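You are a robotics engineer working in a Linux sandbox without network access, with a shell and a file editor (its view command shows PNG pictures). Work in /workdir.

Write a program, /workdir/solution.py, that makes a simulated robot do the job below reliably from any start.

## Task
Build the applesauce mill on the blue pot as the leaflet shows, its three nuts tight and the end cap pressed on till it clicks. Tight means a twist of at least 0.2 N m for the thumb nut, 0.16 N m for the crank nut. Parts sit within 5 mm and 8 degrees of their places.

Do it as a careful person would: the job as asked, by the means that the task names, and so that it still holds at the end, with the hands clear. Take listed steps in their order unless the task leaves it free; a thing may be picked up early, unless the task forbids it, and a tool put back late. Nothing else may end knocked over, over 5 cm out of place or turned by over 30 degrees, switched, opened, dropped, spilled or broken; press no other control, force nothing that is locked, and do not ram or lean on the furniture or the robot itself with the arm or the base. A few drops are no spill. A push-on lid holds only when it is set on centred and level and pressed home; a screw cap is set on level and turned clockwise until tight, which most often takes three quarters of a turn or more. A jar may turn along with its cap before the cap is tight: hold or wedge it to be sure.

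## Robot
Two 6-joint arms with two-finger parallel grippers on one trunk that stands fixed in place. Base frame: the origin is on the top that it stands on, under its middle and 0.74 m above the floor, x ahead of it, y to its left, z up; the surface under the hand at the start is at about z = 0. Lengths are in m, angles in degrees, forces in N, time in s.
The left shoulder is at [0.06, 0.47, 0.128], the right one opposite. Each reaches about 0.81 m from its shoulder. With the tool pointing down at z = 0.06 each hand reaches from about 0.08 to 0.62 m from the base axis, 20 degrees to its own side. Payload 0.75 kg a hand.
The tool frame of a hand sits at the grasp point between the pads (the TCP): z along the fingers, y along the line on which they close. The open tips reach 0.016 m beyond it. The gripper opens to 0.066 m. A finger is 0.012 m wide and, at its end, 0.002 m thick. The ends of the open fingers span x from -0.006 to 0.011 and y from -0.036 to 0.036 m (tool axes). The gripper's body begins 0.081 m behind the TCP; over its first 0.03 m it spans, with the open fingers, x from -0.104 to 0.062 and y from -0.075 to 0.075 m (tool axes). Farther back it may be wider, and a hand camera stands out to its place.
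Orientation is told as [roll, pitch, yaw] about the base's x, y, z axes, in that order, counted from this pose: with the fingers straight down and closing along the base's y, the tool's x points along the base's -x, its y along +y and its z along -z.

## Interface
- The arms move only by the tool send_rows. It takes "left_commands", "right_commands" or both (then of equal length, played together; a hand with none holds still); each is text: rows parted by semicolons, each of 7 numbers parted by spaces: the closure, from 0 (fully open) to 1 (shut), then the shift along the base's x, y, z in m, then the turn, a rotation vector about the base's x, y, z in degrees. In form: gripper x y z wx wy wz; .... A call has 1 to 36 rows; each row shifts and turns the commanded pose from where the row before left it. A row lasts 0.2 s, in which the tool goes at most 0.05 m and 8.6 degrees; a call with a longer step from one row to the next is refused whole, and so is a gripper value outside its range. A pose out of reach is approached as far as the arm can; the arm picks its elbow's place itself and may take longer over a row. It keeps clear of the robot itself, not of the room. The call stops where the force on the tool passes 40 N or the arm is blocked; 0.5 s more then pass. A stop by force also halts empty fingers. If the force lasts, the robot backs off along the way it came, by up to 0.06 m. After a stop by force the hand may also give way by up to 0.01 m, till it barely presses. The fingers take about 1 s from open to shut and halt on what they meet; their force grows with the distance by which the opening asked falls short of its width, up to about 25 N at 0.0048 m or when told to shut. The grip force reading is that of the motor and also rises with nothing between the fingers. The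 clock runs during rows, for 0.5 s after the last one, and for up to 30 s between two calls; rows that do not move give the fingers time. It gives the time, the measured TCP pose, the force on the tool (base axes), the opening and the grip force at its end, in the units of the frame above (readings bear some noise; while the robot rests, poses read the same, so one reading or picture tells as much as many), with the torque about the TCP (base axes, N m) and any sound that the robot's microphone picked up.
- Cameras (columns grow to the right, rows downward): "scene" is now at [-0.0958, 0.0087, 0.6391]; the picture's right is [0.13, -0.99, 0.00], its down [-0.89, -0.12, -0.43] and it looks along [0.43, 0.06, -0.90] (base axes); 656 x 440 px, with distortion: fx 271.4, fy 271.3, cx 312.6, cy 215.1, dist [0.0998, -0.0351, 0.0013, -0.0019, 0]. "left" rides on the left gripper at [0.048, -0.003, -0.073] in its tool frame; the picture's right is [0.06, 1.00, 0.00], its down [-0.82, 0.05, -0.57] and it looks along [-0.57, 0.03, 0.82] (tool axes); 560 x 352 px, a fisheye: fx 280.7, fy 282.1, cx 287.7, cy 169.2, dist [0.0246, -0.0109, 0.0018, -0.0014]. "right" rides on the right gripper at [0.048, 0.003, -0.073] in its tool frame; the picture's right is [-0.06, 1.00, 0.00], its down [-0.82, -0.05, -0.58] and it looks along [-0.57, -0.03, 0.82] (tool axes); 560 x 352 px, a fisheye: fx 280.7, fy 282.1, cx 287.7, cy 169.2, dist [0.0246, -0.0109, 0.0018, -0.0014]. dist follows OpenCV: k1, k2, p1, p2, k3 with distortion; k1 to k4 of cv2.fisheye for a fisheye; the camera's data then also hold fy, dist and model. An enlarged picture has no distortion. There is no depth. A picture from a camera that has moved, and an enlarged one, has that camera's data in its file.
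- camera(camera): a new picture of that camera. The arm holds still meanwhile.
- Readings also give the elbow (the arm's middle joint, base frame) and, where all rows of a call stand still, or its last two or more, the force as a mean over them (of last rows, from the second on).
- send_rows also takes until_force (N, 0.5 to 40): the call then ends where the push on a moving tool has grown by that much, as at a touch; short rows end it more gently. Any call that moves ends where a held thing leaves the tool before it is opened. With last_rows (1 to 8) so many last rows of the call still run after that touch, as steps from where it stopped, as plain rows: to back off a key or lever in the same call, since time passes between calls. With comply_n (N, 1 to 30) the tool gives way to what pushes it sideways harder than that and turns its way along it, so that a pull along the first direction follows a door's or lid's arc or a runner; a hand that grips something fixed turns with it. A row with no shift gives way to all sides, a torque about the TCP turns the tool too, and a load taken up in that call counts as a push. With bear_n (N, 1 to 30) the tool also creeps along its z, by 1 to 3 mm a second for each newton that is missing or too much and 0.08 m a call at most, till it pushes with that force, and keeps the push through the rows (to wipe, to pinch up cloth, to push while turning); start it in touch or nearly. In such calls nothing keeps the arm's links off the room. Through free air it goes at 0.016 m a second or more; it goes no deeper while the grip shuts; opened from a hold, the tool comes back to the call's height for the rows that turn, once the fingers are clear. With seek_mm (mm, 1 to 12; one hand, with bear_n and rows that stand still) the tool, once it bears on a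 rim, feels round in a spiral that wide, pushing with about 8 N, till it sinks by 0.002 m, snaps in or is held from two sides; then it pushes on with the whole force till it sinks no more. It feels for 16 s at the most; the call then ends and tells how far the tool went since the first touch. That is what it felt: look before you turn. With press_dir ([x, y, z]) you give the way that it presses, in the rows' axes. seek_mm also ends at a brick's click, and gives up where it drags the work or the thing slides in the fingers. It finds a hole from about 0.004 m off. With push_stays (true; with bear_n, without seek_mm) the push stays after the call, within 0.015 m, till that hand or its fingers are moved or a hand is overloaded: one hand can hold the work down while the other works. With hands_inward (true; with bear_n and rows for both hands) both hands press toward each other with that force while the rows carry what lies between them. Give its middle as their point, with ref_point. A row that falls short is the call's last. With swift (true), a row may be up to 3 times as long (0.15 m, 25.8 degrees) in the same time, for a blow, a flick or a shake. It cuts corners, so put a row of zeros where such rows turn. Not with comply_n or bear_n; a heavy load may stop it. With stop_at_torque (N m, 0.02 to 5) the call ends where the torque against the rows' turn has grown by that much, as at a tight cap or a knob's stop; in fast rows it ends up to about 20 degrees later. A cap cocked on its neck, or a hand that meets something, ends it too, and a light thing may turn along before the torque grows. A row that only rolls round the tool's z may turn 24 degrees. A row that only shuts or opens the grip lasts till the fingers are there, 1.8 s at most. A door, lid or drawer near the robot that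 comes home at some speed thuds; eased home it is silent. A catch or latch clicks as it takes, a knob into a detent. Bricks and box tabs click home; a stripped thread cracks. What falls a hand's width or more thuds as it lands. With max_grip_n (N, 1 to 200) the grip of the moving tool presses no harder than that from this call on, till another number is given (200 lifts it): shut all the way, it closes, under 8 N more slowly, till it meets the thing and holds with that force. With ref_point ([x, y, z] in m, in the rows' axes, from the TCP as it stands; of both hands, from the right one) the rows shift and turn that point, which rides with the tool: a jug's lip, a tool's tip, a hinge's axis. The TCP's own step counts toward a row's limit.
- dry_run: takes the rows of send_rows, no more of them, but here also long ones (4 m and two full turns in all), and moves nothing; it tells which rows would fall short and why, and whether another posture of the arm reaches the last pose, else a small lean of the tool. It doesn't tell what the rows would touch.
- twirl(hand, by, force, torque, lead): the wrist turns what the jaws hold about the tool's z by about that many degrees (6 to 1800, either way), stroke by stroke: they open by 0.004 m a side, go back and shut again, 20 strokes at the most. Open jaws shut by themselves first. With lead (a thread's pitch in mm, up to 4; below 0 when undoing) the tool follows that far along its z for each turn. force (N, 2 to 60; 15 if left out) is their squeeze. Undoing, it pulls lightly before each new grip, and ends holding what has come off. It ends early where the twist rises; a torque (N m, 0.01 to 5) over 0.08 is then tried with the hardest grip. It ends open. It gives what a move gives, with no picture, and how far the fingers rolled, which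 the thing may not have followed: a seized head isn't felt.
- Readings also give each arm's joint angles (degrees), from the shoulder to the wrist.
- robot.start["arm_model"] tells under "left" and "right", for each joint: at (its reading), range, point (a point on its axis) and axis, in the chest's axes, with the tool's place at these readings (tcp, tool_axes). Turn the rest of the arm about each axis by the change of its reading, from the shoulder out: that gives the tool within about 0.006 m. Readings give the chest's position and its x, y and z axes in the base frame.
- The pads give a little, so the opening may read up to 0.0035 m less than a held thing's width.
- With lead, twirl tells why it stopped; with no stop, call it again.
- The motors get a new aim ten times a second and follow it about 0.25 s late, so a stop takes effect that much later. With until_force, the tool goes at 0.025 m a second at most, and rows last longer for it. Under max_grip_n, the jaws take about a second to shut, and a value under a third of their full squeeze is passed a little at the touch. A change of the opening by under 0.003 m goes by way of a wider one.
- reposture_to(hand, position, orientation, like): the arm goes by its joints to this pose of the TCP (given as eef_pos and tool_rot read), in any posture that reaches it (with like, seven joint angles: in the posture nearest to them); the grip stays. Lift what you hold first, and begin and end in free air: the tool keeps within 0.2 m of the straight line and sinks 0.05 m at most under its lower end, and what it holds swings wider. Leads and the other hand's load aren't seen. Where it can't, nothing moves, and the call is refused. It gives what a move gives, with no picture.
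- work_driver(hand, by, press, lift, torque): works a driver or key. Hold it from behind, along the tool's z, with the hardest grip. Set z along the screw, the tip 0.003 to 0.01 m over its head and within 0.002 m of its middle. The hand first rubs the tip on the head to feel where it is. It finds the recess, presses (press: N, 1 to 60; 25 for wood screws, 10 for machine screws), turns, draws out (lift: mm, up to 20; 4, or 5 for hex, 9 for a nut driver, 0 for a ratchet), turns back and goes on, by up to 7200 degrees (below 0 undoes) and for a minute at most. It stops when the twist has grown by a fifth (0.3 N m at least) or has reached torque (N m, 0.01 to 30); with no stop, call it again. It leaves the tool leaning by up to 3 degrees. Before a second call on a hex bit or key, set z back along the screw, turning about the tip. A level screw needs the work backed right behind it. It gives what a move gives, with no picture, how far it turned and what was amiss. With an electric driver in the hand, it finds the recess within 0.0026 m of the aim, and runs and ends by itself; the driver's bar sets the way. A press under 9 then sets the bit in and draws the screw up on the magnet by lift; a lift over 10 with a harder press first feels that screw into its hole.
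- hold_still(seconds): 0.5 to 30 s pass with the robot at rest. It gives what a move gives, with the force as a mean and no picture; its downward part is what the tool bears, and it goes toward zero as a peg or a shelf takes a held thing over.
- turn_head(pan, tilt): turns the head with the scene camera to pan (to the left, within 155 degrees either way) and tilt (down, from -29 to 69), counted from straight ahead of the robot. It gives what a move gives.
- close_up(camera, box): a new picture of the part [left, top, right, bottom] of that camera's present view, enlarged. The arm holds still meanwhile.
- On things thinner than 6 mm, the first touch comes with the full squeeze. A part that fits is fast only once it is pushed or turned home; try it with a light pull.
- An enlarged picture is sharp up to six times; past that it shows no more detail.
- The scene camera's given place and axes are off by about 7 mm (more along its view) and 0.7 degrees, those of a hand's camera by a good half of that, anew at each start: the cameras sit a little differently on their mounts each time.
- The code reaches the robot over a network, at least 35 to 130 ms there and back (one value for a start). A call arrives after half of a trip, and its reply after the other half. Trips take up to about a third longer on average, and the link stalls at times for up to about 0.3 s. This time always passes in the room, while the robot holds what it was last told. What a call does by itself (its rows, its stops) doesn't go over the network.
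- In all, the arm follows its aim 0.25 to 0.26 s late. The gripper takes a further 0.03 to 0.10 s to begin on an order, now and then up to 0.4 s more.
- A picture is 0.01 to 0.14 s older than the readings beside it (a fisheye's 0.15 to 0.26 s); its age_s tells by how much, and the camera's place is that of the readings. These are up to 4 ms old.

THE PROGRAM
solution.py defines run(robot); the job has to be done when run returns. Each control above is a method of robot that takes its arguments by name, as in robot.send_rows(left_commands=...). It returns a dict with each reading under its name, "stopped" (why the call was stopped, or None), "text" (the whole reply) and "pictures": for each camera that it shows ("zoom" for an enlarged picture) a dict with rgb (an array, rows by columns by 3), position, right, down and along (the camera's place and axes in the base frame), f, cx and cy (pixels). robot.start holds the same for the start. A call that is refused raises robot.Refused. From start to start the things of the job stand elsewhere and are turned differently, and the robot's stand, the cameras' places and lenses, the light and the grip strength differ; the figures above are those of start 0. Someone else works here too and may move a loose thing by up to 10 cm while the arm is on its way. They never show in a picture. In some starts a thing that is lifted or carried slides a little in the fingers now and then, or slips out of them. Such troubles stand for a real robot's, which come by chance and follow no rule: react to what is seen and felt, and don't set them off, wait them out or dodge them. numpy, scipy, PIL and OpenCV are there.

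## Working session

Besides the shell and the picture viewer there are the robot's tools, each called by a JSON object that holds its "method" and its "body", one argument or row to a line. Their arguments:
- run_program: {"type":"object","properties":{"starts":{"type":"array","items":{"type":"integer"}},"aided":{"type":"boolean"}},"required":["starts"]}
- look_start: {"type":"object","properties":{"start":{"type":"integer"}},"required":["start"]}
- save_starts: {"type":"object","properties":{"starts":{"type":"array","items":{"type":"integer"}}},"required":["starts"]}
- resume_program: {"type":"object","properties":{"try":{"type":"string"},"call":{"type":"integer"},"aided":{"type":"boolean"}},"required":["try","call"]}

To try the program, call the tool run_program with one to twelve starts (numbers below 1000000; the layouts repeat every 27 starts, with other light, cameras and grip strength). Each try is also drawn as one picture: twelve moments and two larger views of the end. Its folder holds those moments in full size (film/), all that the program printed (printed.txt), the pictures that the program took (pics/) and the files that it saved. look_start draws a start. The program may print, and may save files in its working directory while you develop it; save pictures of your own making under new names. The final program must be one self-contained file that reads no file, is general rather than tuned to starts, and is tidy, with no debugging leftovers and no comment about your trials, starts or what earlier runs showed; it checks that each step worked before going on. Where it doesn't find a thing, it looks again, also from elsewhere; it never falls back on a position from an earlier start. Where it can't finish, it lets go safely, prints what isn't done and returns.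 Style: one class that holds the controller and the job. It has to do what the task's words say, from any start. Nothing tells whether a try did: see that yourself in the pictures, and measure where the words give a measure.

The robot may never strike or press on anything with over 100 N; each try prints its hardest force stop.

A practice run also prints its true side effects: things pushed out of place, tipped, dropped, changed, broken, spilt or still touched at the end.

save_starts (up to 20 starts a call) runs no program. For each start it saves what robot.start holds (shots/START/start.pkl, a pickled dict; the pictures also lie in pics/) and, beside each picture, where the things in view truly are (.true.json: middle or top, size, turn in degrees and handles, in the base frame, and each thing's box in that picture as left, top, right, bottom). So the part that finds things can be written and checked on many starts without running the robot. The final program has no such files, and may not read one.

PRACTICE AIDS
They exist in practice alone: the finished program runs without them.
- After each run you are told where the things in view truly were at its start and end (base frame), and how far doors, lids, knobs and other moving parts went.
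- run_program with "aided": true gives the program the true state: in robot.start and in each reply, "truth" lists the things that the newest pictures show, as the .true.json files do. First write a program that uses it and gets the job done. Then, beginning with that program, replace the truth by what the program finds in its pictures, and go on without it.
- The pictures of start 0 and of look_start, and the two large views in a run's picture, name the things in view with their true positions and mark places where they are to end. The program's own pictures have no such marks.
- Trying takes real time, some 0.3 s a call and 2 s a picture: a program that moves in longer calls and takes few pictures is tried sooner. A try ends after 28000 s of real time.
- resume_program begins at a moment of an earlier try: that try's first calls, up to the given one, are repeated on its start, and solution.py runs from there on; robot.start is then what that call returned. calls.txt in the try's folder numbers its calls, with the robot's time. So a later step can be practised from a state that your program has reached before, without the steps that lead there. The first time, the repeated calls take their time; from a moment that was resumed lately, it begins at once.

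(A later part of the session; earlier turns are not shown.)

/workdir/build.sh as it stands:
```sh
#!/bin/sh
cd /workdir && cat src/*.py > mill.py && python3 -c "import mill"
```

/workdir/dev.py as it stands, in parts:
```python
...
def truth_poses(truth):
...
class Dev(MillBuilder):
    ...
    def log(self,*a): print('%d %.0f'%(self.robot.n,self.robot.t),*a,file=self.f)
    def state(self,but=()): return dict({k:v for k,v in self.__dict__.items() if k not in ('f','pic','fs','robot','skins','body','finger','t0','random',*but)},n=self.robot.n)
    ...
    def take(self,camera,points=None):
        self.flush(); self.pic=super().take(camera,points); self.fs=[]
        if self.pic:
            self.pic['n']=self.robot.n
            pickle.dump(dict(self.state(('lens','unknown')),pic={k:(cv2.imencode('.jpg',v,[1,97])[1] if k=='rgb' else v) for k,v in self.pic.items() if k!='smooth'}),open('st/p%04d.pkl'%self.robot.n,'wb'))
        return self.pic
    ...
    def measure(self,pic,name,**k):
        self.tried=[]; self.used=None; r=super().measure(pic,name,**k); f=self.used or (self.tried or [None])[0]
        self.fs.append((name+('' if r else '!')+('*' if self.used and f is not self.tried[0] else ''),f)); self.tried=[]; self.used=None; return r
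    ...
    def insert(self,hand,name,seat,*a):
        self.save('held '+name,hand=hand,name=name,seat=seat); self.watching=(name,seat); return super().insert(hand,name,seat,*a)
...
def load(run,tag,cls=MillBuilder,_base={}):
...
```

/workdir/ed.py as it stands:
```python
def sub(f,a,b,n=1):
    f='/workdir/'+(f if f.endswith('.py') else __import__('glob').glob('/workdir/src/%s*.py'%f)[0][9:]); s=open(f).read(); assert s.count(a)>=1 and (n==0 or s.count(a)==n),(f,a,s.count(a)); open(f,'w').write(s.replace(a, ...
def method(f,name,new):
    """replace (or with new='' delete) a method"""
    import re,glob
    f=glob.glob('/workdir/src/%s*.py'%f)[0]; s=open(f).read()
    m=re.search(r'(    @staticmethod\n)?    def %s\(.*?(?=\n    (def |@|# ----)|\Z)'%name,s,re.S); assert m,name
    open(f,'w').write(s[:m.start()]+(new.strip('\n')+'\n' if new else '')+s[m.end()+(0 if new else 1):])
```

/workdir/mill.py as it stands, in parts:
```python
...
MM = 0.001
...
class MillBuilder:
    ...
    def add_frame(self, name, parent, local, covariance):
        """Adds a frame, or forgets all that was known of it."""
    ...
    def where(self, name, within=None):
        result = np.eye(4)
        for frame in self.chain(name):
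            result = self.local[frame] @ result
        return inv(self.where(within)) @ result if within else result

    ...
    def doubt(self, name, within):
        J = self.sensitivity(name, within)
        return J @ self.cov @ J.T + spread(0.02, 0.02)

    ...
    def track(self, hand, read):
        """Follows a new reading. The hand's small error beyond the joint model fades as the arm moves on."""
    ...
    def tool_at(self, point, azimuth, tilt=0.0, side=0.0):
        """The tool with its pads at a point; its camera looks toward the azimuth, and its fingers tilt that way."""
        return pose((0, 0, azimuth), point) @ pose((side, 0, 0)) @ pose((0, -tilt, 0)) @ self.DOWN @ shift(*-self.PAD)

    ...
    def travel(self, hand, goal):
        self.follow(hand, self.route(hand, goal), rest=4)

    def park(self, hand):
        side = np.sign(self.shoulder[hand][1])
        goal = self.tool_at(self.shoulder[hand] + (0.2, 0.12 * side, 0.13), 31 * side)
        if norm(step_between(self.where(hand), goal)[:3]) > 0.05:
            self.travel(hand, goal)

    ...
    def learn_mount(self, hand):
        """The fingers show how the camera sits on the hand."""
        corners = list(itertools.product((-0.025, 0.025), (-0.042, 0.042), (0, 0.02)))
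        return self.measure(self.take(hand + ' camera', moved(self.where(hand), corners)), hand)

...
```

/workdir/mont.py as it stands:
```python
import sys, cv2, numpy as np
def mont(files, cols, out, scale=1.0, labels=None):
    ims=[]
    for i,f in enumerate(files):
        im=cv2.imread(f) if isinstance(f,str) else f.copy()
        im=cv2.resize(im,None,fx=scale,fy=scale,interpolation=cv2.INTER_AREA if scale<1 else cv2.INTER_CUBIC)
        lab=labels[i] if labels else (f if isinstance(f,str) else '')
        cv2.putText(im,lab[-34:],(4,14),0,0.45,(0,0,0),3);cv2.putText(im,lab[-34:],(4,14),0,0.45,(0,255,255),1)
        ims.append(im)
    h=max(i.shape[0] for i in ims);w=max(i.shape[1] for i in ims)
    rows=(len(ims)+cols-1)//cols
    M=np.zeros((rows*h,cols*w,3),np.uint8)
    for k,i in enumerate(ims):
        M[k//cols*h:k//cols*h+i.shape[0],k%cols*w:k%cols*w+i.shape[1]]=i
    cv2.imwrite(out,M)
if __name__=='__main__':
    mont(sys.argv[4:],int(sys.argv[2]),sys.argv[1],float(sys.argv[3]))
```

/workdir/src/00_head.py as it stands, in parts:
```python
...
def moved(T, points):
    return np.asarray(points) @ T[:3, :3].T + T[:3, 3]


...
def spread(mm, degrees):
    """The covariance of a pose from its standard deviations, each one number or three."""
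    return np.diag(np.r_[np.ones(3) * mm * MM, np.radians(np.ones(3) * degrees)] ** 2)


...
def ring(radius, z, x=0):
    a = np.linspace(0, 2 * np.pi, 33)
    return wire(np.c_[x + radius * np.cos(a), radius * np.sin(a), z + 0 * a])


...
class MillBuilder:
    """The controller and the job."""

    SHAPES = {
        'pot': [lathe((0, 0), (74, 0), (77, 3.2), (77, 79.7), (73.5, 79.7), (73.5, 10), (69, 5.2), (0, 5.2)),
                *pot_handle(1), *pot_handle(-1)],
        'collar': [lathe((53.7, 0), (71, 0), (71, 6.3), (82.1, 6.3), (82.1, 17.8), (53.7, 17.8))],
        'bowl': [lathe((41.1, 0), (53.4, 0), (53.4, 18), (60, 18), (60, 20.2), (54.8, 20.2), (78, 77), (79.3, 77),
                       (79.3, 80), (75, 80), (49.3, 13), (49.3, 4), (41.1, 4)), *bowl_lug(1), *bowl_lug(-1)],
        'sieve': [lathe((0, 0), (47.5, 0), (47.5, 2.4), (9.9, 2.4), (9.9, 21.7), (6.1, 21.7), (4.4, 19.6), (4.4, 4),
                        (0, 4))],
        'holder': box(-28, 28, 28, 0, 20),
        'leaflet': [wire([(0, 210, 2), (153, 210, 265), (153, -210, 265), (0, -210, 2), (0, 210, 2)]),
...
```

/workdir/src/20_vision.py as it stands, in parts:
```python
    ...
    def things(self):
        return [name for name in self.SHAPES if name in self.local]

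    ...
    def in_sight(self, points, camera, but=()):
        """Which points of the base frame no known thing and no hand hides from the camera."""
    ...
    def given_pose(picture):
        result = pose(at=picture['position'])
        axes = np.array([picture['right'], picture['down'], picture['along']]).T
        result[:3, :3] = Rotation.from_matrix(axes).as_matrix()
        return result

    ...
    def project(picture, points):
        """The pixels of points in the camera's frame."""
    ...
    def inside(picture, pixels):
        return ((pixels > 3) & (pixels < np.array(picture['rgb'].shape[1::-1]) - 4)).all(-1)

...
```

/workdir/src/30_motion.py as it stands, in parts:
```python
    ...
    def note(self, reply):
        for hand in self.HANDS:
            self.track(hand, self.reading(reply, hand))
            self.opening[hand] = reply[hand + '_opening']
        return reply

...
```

View /workdir/v/a.jpg

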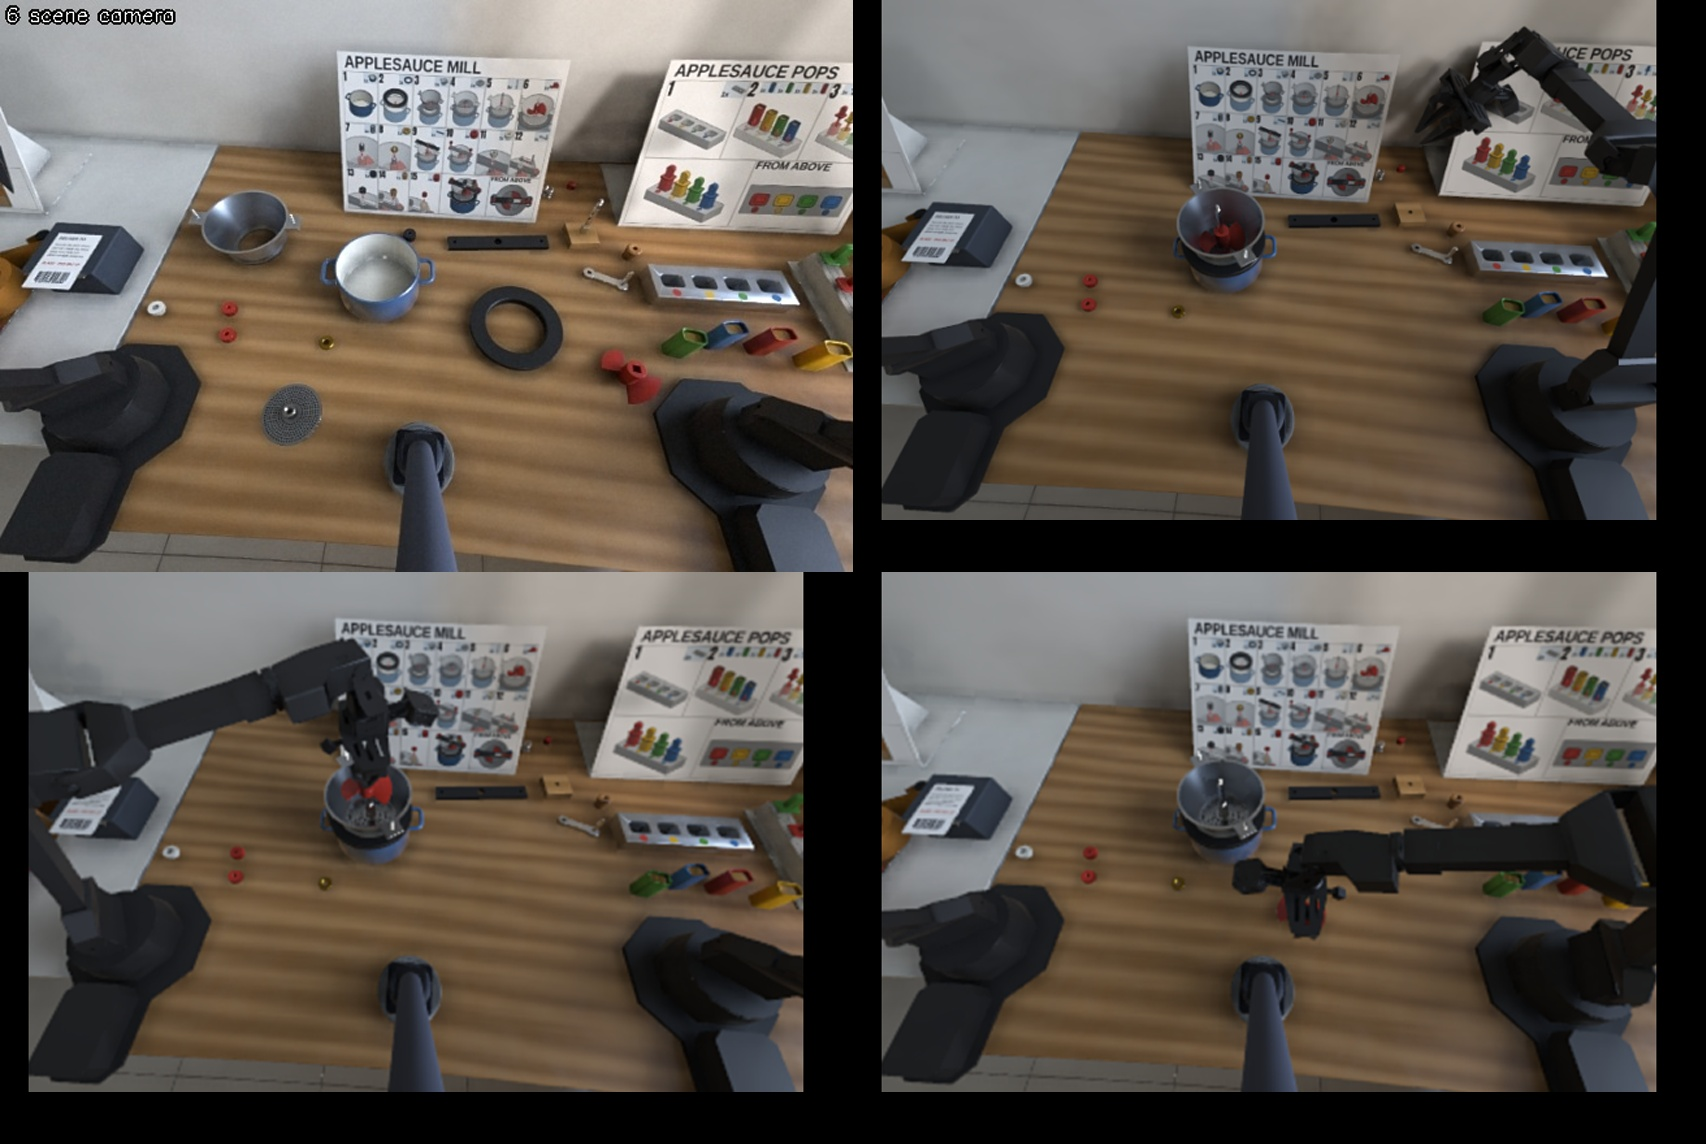

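```bash
cd /workdir && export OMP_NUM_THREADS=1
python3 - <<'E'
from ed import *
sub('00',"(73.5, 79.7), (73.5, 10), (69, 5.2), (0, 5.2))","(73.5, 79.7), (0, 5))")
E
./build.sh; cat > solution.py <<'E'
import sys; sys.path.insert(0,'/workdir')
from dev import *
def run(robot):
    m=Dev(robot); out={}
    def keep(tag,p,cam):
        if cam!='scene': m.track(cam,m.given_pose(p)@inv(m.given_mount[cam]))
        out[tag]=dict(pickle.loads(pickle.dumps(m.state(('lens','unknown')))),pic=dict(p,rgb=cv2.imencode('.jpg',p['rgb'],[1,98])[1],camera=cam+' camera'))
        for t in m.robot.truth: T[(t['name'],round(t['centre'][0],2),round(t['centre'][1],2))]=t
    T={}
    for h in m.HANDS: m.learn_mount(h)
    for h in m.HANDS: m.park(h)
    m.note(m.robot.turn_head(pan=0,tilt=57)); p=m.robot.camera(camera='scene')['pictures']['scene']
    m.add_frame('scene camera',None,m.given_pose(p),spread((6,6,10),.7)); keep('full',p,'scene')
    def zoom(tag,pts): 
        p=MillBuilder.take(m,'scene camera',np.array(pts,float)); p.pop('smooth'); keep(tag,p,'scene')
    keep('wide',m.robot.close_up(camera='scene',box=[0,0,656,440])['pictures']['zoom'],'scene')
    for i,(x,y) in enumerate(itertools.product(((-.02,.33),(.27,.7)),((.13,.56),(-.2,.2),(-.54,-.13)))):
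        zoom('tile%d'%i,list(itertools.product(x,y,(0,))))
    TP=truth_poses(list(T.values())); out['TP']=TP
    for n,X in TP.items():
        P=moved(X,m.skins[n][::7]); zoom(n,(P+.03*np.vstack([np.eye(3),-np.eye(3)])[:,None]).reshape(-1,3))
    out['truth']=list(T.values())
    m.travel('left',m.tool_at((.42,.12,.24),-45,0))
    for i,b in enumerate(([60,0,300,240],[260,0,500,240],[140,0,440,300])): keep('hand%d'%i,m.robot.close_up(camera='left',box=b)['pictures']['zoom'],'left')
    pickle.dump(out,open('sv.pkl','wb'))
E
```

```text
(no output)
```

{"method": "run_program", "body": {
  "starts": [108,109,110,111],
  "aided": true
}}

```text
start 108: the program ran to its end; ended at 21 s after 33 calls; force stops 0; side effects: none; picture: runs/016_start108/film.png
truly, at the start (base frame, m): enamel pot middle [0.288, 0.088, 0.04], turned -85.0 degrees; pot collar middle [0.254, -0.149, 0.009], turned -99.0 degrees; mill bowl middle [0.393, 0.345, 0.051], turned -90.0 degrees; sieve disc middle [0.119, 0.228, 0.011], turned -102.0 degrees; spindle middle [0.499, -0.271, 0.06], turned -70.0 degrees; sweep paddle middle [0.22, -0.306, 0.02], turned 174.0 degrees; spring middle [0.376, -0.388, 0.012], turned -32.0 degrees; thrust washer middle [0.446, 0.136, 0.004], turned 20.0 degrees; bridge bar middle [0.404, -0.179, 0.005], turned -94.0 degrees; bearing bush middle [0.259, 0.26, 0.009], turned -37.0 degrees; crank middle [0.551, -0.185, 0.025], turned -1.0 degrees; wooden grip middle [0.097, -0.111, 0.016], turned -53.0 degrees; thumb nut middle [0.272, 0.418, 0.007], turned 120.0 degrees; thumb nut middle [0.449, 0.072, 0.007], turned 147.0 degrees; crank nut middle [0.444, -0.431, 0.008], turned 45.0 degrees; end cap middle [0.339, -0.321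, 0.008], turned 94.0 degrees
truly, at the end (base frame, m): enamel pot middle [0.288, 0.088, 0.04], turned -85.0 degrees; pot collar middle [0.254, -0.149, 0.009], turned -99.0 degrees; mill bowl middle [0.393, 0.345, 0.051], turned -90.0 degrees; sieve disc middle [0.119, 0.228, 0.011], turned -102.0 degrees; spindle middle [0.499, -0.271, 0.06], turned -70.0 degrees; sweep paddle middle [0.22, -0.306, 0.02], turned 174.0 degrees; spring middle [0.376, -0.388, 0.012], turned -32.0 degrees; thrust washer middle [0.446, 0.136, 0.004], turned 20.0 degrees; bridge bar middle [0.404, -0.179, 0.005], turned -94.0 degrees; bearing bush middle [0.259, 0.26, 0.009], turned -37.0 degrees; crank middle [0.551, -0.185, 0.025], turned -1.0 degrees; wooden grip middle [0.097, -0.111, 0.016], turned -53.0 degrees; thumb nut middle [0.272, 0.418, 0.007], turned 120.0 degrees; thumb nut middle [0.449, 0.072, 0.007], turned 147.0 degrees; crank nut middle [0.444, -0.431, 0.008], turned 45.0 degrees; end cap middle [0.339, -0.321, 0.008], turned 94.0 degrees

start 109: the program ran to its end; ended at 17 s after 33 calls; force stops 0; side effects: none; picture: runs/016_start109/film.png
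truly, at the start (base frame, m): enamel pot middle [0.291, 0.126, 0.04], turned -89.0 degrees; pot collar middle [0.272, -0.102, 0.009], turned -94.0 degrees; mill bowl middle [0.381, 0.364, 0.051], turned -90.0 degrees; sieve disc middle [0.227, 0.315, 0.011], turned -79.0 degrees; spindle middle [0.417, -0.282, 0.06], turned -100.0 degrees; sweep paddle middle [0.232, -0.271, 0.02], turned 121.0 degrees; spring middle [0.354, -0.226, 0.012], turned 2.0 degrees; thrust washer middle [0.101, 0.342, 0.004], turned -151.0 degrees; bridge bar middle [0.558, -0.174, 0.005], turned 0.0 degrees; bearing bush middle [0.191, 0.402, 0.009], turned 162.0 degrees; crank middle [0.465, -0.109, 0.025], turned 0.0 degrees; wooden grip middle [0.047, -0.192, 0.016], turned 3.0 degrees; thumb nut middle [0.09, 0.147, 0.007], turned -8.0 degrees; thumb nut middle [0.414, 0.162, 0.007], turned 143.0 degrees; crank nut middle [0.434, -0.373, 0.008], turned -68.0 degrees; end cap middle [0.108, -0.077, 0.008], turned -160.0 degrees
truly, at the end (base frame, m): enamel pot middle [0.291, 0.126, 0.04], turned -89.0 degrees; pot collar middle [0.272, -0.102, 0.009], turned -94.0 degrees; mill bowl middle [0.381, 0.364, 0.051], turned -90.0 degrees; sieve disc middle [0.227, 0.315, 0.011], turned -79.0 degrees; spindle middle [0.417, -0.282, 0.06], turned -100.0 degrees; sweep paddle middle [0.232, -0.271, 0.02], turned 121.0 degrees; spring middle [0.354, -0.226, 0.012], turned 2.0 degrees; thrust washer middle [0.101, 0.342, 0.004], turned -151.0 degrees; bridge bar middle [0.558, -0.174, 0.005], turned 0.0 degrees; bearing bush middle [0.191, 0.402, 0.009], turned 162.0 degrees; crank middle [0.465, -0.109, 0.025], turned 0.0 degrees; wooden grip middle [0.047, -0.192, 0.016], turned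 3.0 degrees; thumb nut middle [0.09, 0.147, 0.007], turned -8.0 degrees; thumb nut middle [0.414, 0.162, 0.007], turned 143.0 degrees; crank nut middle [0.434, -0.373, 0.008], turned -68.0 degrees; end cap middle [0.108, -0.077, 0.008], turned -160.0 degrees

start 110: the program ran to its end; ended at 19 s after 33 calls; force stops 0; side effects: none; picture: runs/016_start110/film.png
truly, at the start (base frame, m): enamel pot middle [0.38, 0.096, 0.04], turned 178.0 degrees; pot collar middle [0.26, -0.112, 0.009], turned -92.0 degrees; mill bowl middle [0.366, 0.452, 0.051], turned -94.0 degrees; sieve disc middle [0.153, 0.111, 0.011], turned -131.0 degrees; spindle middle [0.442, -0.285, 0.06], turned -106.0 degrees; sweep paddle middle [0.151, -0.282, 0.02], turned 129.0 degrees; spring middle [0.616, -0.292, 0.012], turned -98.0 degrees; thrust washer middle [0.15, 0.261, 0.004], turned -175.0 degrees; bridge bar middle [0.403, -0.116, 0.005], turned -89.0 degrees; bearing bush middle [0.233, 0.439, 0.009], turned 28.0 degrees; crank middle [0.459, -0.072, 0.025], turned -92.0 degrees; wooden grip middle [0.464, -0.176, 0.016], turned 34.0 degrees; thumb nut middle [0.385, 0.302, 0.007], turned -40.0 degrees; thumb nut middle [0.217, 0.232, 0.007], turned -61.0 degrees; crank nut middle [0.62, -0.216, 0.008], turned -20.0 degrees; end cap middle [0.344, -0.307, 0.008], turned -106.0 degrees
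truly, at the end (base frame, m): enamel pot middle [0.38, 0.096, 0.04], turned 178.0 degrees; pot collar middle [0.26, -0.112, 0.009], turned -92.0 degrees; mill bowl middle [0.366, 0.452, 0.051], turned -94.0 degrees; sieve disc middle [0.153, 0.111, 0.011], turned -131.0 degrees; spindle middle [0.442, -0.285, 0.06], turned -106.0 degrees; sweep paddle middle [0.151, -0.282, 0.02], turned 129.0 degrees; spring middle [0.616, -0.292, 0.012], turned -98.0 degrees; thrust washer middle [0.15, 0.261, 0.004], turned -175.0 degrees; bridge bar middle [0.403, -0.116, 0.005], turned -89.0 degrees; bearing bush middle [0.233, 0.439, 0.009], turned 28.0 degrees; crank middle [0.459, -0.072, 0.025], turned -92.0 degrees; wooden grip middle [0.464, -0.176, 0.016], turned 34.0 degrees; thumb nut middle [0.385, 0.302, 0.007], turned -40.0 degrees; thumb nut middle [0.217, 0.232, 0.007], turned -61.0 degrees; crank nut middle [0.62, -0.216, 0.008], turned -20.0 degrees; end cap middle [0.344, -0.307, 0.008], turned -106.0 degrees

start 111: the program ran to its end; ended at 19 s after 33 calls; force stops 0; side effects: none; picture: runs/016_start111/film.png
truly, at the start (base frame, m): enamel pot middle [0.273, 0.091, 0.04], turned -4.0 degrees; pot collar middle [0.225, -0.13, 0.009], turned -105.0 degrees; mill bowl middle [0.393, 0.345, 0.051], turned -90.0 degrees; sieve disc middle [0.236, 0.275, 0.011], turned -84.0 degrees; spindle middle [0.425, -0.322, 0.06], turned -77.0 degrees; sweep paddle middle [0.116, -0.337, 0.02], turned 101.0 degrees; spring middle [0.423, -0.427, 0.012], turned -89.0 degrees; thrust washer middle [0.169, 0.375, 0.004], turned 0.0 degrees; bridge bar middle [0.377, -0.13, 0.005], turned -95.0 degrees; bearing bush middle [0.099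, 0.137, 0.009], turned 104.0 degrees; crank middle [0.458, -0.115, 0.025], turned -87.0 degrees; wooden grip middle [0.212, -0.274, 0.016], turned 78.0 degrees; thumb nut middle [0.263, 0.421, 0.007], turned 151.0 degrees; thumb nut middle [0.232, 0.364, 0.007], turned 172.0 degrees; crank nut middle [0.496, -0.223, 0.008], turned -119.0 degrees; end cap middle [0.417, -0.386, 0.008], turned -46.0 degrees
truly, at the end (base frame, m): enamel pot middle [0.273, 0.091, 0.04], turned -4.0 degrees; pot collar middle [0.225, -0.13, 0.009], turned -105.0 degrees; mill bowl middle [0.393, 0.345, 0.051], turned -90.0 degrees; sieve disc middle [0.236, 0.275, 0.011], turned -84.0 degrees; spindle middle [0.425, -0.322, 0.06], turned -77.0 degrees; sweep paddle middle [0.116, -0.337, 0.02], turned 101.0 degrees; spring middle [0.423, -0.427, 0.012], turned -89.0 degrees; thrust washer middle [0.169, 0.375, 0.004], turned 0.0 degrees; bridge bar middle [0.377, -0.13, 0.005], turned -95.0 degrees; bearing bush middle [0.099, 0.137, 0.009], turned 104.0 degrees; crank middle [0.458, -0.115, 0.025], turned -87.0 degrees; wooden grip middle [0.212, -0.274, 0.016], turned 78.0 degrees; thumb nut middle [0.263, 0.421, 0.007], turned 151.0 degrees; thumb nut middle [0.232, 0.364, 0.007], turned 172.0 degrees; crank nut middle [0.496, -0.223, 0.008], turned -119.0 degrees; end cap middle [0.417, -0.386, 0.008], turned -46.0 degrees
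```

```bash
cd /workdir && export OMP_NUM_THREADS=1 && python3 - <<'E'
from dev import *
from mont import mont
d=pickle.load(open('runs/016_start110/sv.pkl','rb')); ims=[]
for k in ['wide']+['tile%d'%i for i in range(6)]+['hand0','hand2']:
    p=d[k]['pic']; im=cv2.imdecode(p['rgb'],1)[:,:,::-1]; print(k,im.shape,p['f'],p['cx'],p['cy']); ims.append(np.ascontiguousarray(im))
mont(ims,3,'v/a.jpg',.9,['']*9)
E
```

```text
wide (444, 656, 3) 263.9 306.4 217.8
tile0 (444, 656, 3) 812.0 790.5 0.9
tile1 (444, 656, 3) 863.6 327.6 -6.3
tile2 (444, 656, 3) 832.9 -136.0 -5.0
tile3 (444, 656, 3) 1051.6 797.2 351.0
tile4 (444, 656, 3) 1124.1 327.9 355.6
tile5 (444, 656, 3) 1085.1 -145.6 353.1
hand0 (560, 560, 3) 434.9 538.3 407.4
hand2 (560, 560, 3) 413.6 274.4 322.8
```

View /workdir/v/a.jpg

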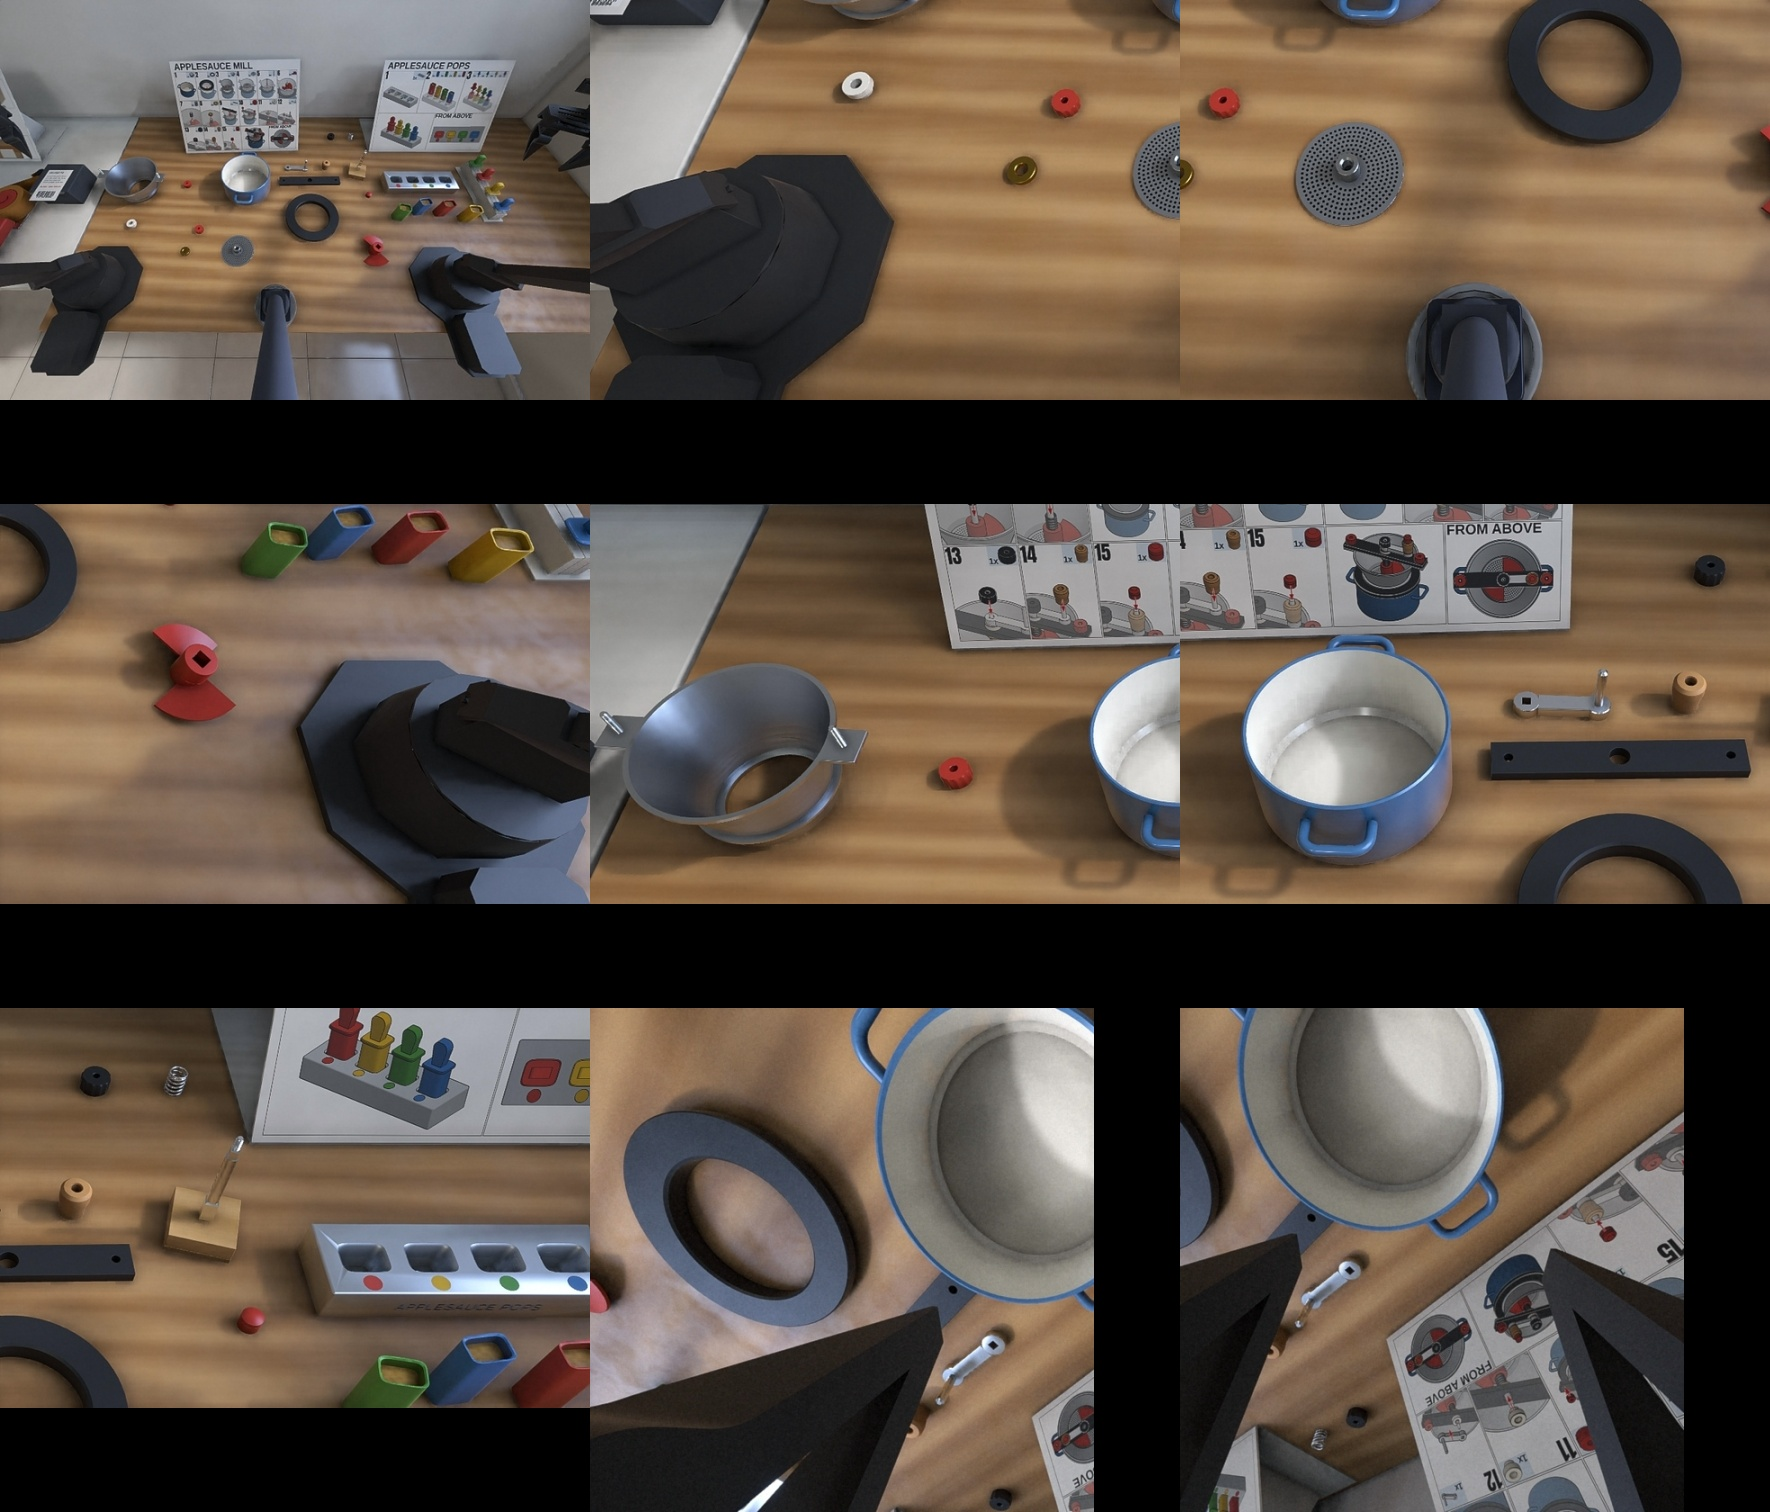

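```bash
cd /workdir && export OMP_NUM_THREADS=1 && cat > t_col.py <<'E'
from dev import *
import json,glob
from collections import defaultdict
A=defaultdict(list); m=load('015_start7',7)
def feat(c): u=np.log(c+8.); return np.array([u.mean(),u[0]-u[1],u[2]-u[1]])
def add(pic,C,TP,src):
    for n,T in TP.items():
        T=inv(C)@T; P=m.skins[n]; P=P[P[:,2]>.3*P[:,2].max()]; px=m.project(pic,moved(T,P)); 
        if not m.inside(pic,px).all(): continue
        x,y=px.round().astype(int).T; c=np.median(pic['rgb'][y,x],0)
        r=norm(P[:,:2],axis=1).max()+.025; px=m.project(pic,moved(T,ring(r/MM,0)[1])); px=px[m.inside(pic,px)]
        if len(px)<8: continue
        x,y=px.round().astype(int).T; t=np.median(pic['rgb'][y,x],0)
        A[n.replace('second','first')].append(np.r_[feat(c)-feat(t),feat(c)[1:]]); A['table'].append(np.r_[0,0,0,feat(t)[1:]])
for f in glob.glob('runs/01[6-9]*/sv.pkl'):
    d=pickle.load(open(f,'rb'))
    for n,T in d['TP'].items():
        m=load('015_start7',7); m.__dict__.update(d[n]); p=m.pic; p['rgb']=cv2.imdecode(p['rgb'],1); p['smooth']=cv2.GaussianBlur(p['rgb'].astype(np.float32),(0,0),.8)
        m.add_frame(n,None,T,spread((1,1,.2),.3))
        if m.measure(p,n): add(p,m.where('scene camera'),{n:m.where(n)},f)
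for f in glob.glob('runs/01[345]*/st/p*.pkl'):
    m=load(f.split('/')[1],int(f[-8:-4]))
    if 'pot' in m.local: add(m.pic,m.where(m.pic['camera']),{n:m.where(n) for n in m.things() if not m.parent[n] and n!='leaflet' and m.in_sight(moved(m.where(n),m.skins[n][::20]),m.pic['camera'],[n]).mean()>.9 and np.sqrt(np.diag(m.doubt(n,m.pic['camera']))[:2]).max()<.004},f)
for n,v in A.items(): v=np.array(v); print('%-16s'%n,len(v),v.mean(0),v.std(0),v.min(0),v.max(0))
E
python3 t_col.py
```

```text
pot              4 [ 0.24 -0.23  0.39 -0.03  0.12] [0.01 0.02 0.03 0.02 0.02] [ 0.23 -0.27  0.35 -0.06  0.1 ] [ 0.26 -0.21  0.42 -0.01  0.15]
table            118 [ 0.    0.    0.    0.18 -0.23] [0.   0.   0.   0.08 0.11] [ 0.    0.    0.   -0.07 -0.41] [0.   0.   0.   0.37 0.07]
collar           4 [-0.71 -0.28  0.37 -0.06  0.11] [0.04 0.02 0.02 0.01 0.02] [-0.75 -0.32  0.35 -0.08  0.09] [-0.65 -0.25  0.41 -0.05  0.14]
bowl             4 [ 0.06 -0.1   0.15  0.03  0.04] [0.04 0.08 0.07 0.01 0.04] [ 0.02 -0.17  0.08  0.02  0.  ] [0.13 0.03 0.24 0.04 0.09]
sieve            4 [-0.05 -0.01  0.01 -0.05  0.06] [0.04 0.02 0.02 0.02 0.02] [-0.12 -0.03 -0.   -0.07  0.04] [-0.02  0.    0.04 -0.02  0.09]
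spindle          12 [-0.07 -0.01  0.03  0.12 -0.19] [0.18 0.05 0.05 0.09 0.09] [-0.23 -0.09 -0.04  0.01 -0.33] [ 0.34  0.08  0.1   0.27 -0.06]
paddle           10 [-0.28  0.73  0.11  0.9  -0.09] [0.29 0.12 0.12 0.09 0.04] [-0.53  0.54 -0.14  0.76 -0.19] [ 0.35  0.96  0.23  1.04 -0.04]
spring           9 [-0.11 -0.11  0.17  0.08 -0.07] [0.23 0.06 0.12 0.04 0.06] [-0.53 -0.18 -0.1  -0.01 -0.2 ] [0.16 0.03 0.3  0.16 0.01]
washer           10 [-0.6   0.03 -0.63  0.24 -0.95] [0.16 0.01 0.03 0.02 0.05] [-0.9   0.01 -0.67  0.22 -1.04] [-0.29  0.04 -0.55  0.29 -0.89]
bar              7 [-0.57 -0.26  0.35 -0.07  0.09] [0.4  0.08 0.11 0.01 0.02] [-0.79 -0.33  0.1  -0.09  0.06] [ 0.41 -0.07  0.44 -0.05  0.12]
bush             4 [ 0.64 -0.25  0.32 -0.02  0.01] [0.02 0.01 0.05 0.03 0.02] [ 0.6  -0.26  0.26 -0.06 -0.01] [ 0.67 -0.23  0.39  0.03  0.04]
crank            10 [-0.11 -0.02  0.04  0.16 -0.2 ] [0.11 0.04 0.09 0.03 0.06] [-0.39 -0.09 -0.17  0.1  -0.28] [-0.    0.05  0.16  0.22 -0.11]
grip             8 [-0.13 -0.04  0.01  0.18 -0.23] [0.11 0.21 0.22 0.15 0.16] [-0.29 -0.6  -0.13 -0.23 -0.34] [0.05 0.09 0.57 0.27 0.19]
first thumb nut  8 [-0.32  0.71  0.22  0.94 -0.1 ] [0.06 0.05 0.01 0.07 0.03] [-0.41  0.61  0.2   0.81 -0.16] [-0.23  0.78  0.24  1.04 -0.05]
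crank nut        9 [-0.6  -0.22  0.26 -0.06  0.06] [0.23 0.1  0.13 0.03 0.03] [-0.9  -0.33  0.   -0.1   0.02] [-0.18  0.01  0.41 -0.02  0.12]
cap              6 [-0.34  0.53  0.17  0.7  -0.04] [0.02 0.16 0.04 0.2  0.07] [-0.37  0.27  0.12  0.4  -0.12] [-0.32  0.66  0.21  0.88  0.07]
holder           9 [ 0.17 -0.03 -0.05  0.17 -0.24] [0.04 0.01 0.02 0.01 0.02] [ 0.07 -0.05 -0.09  0.15 -0.27] [ 0.2  -0.02 -0.02  0.18 -0.22]
```

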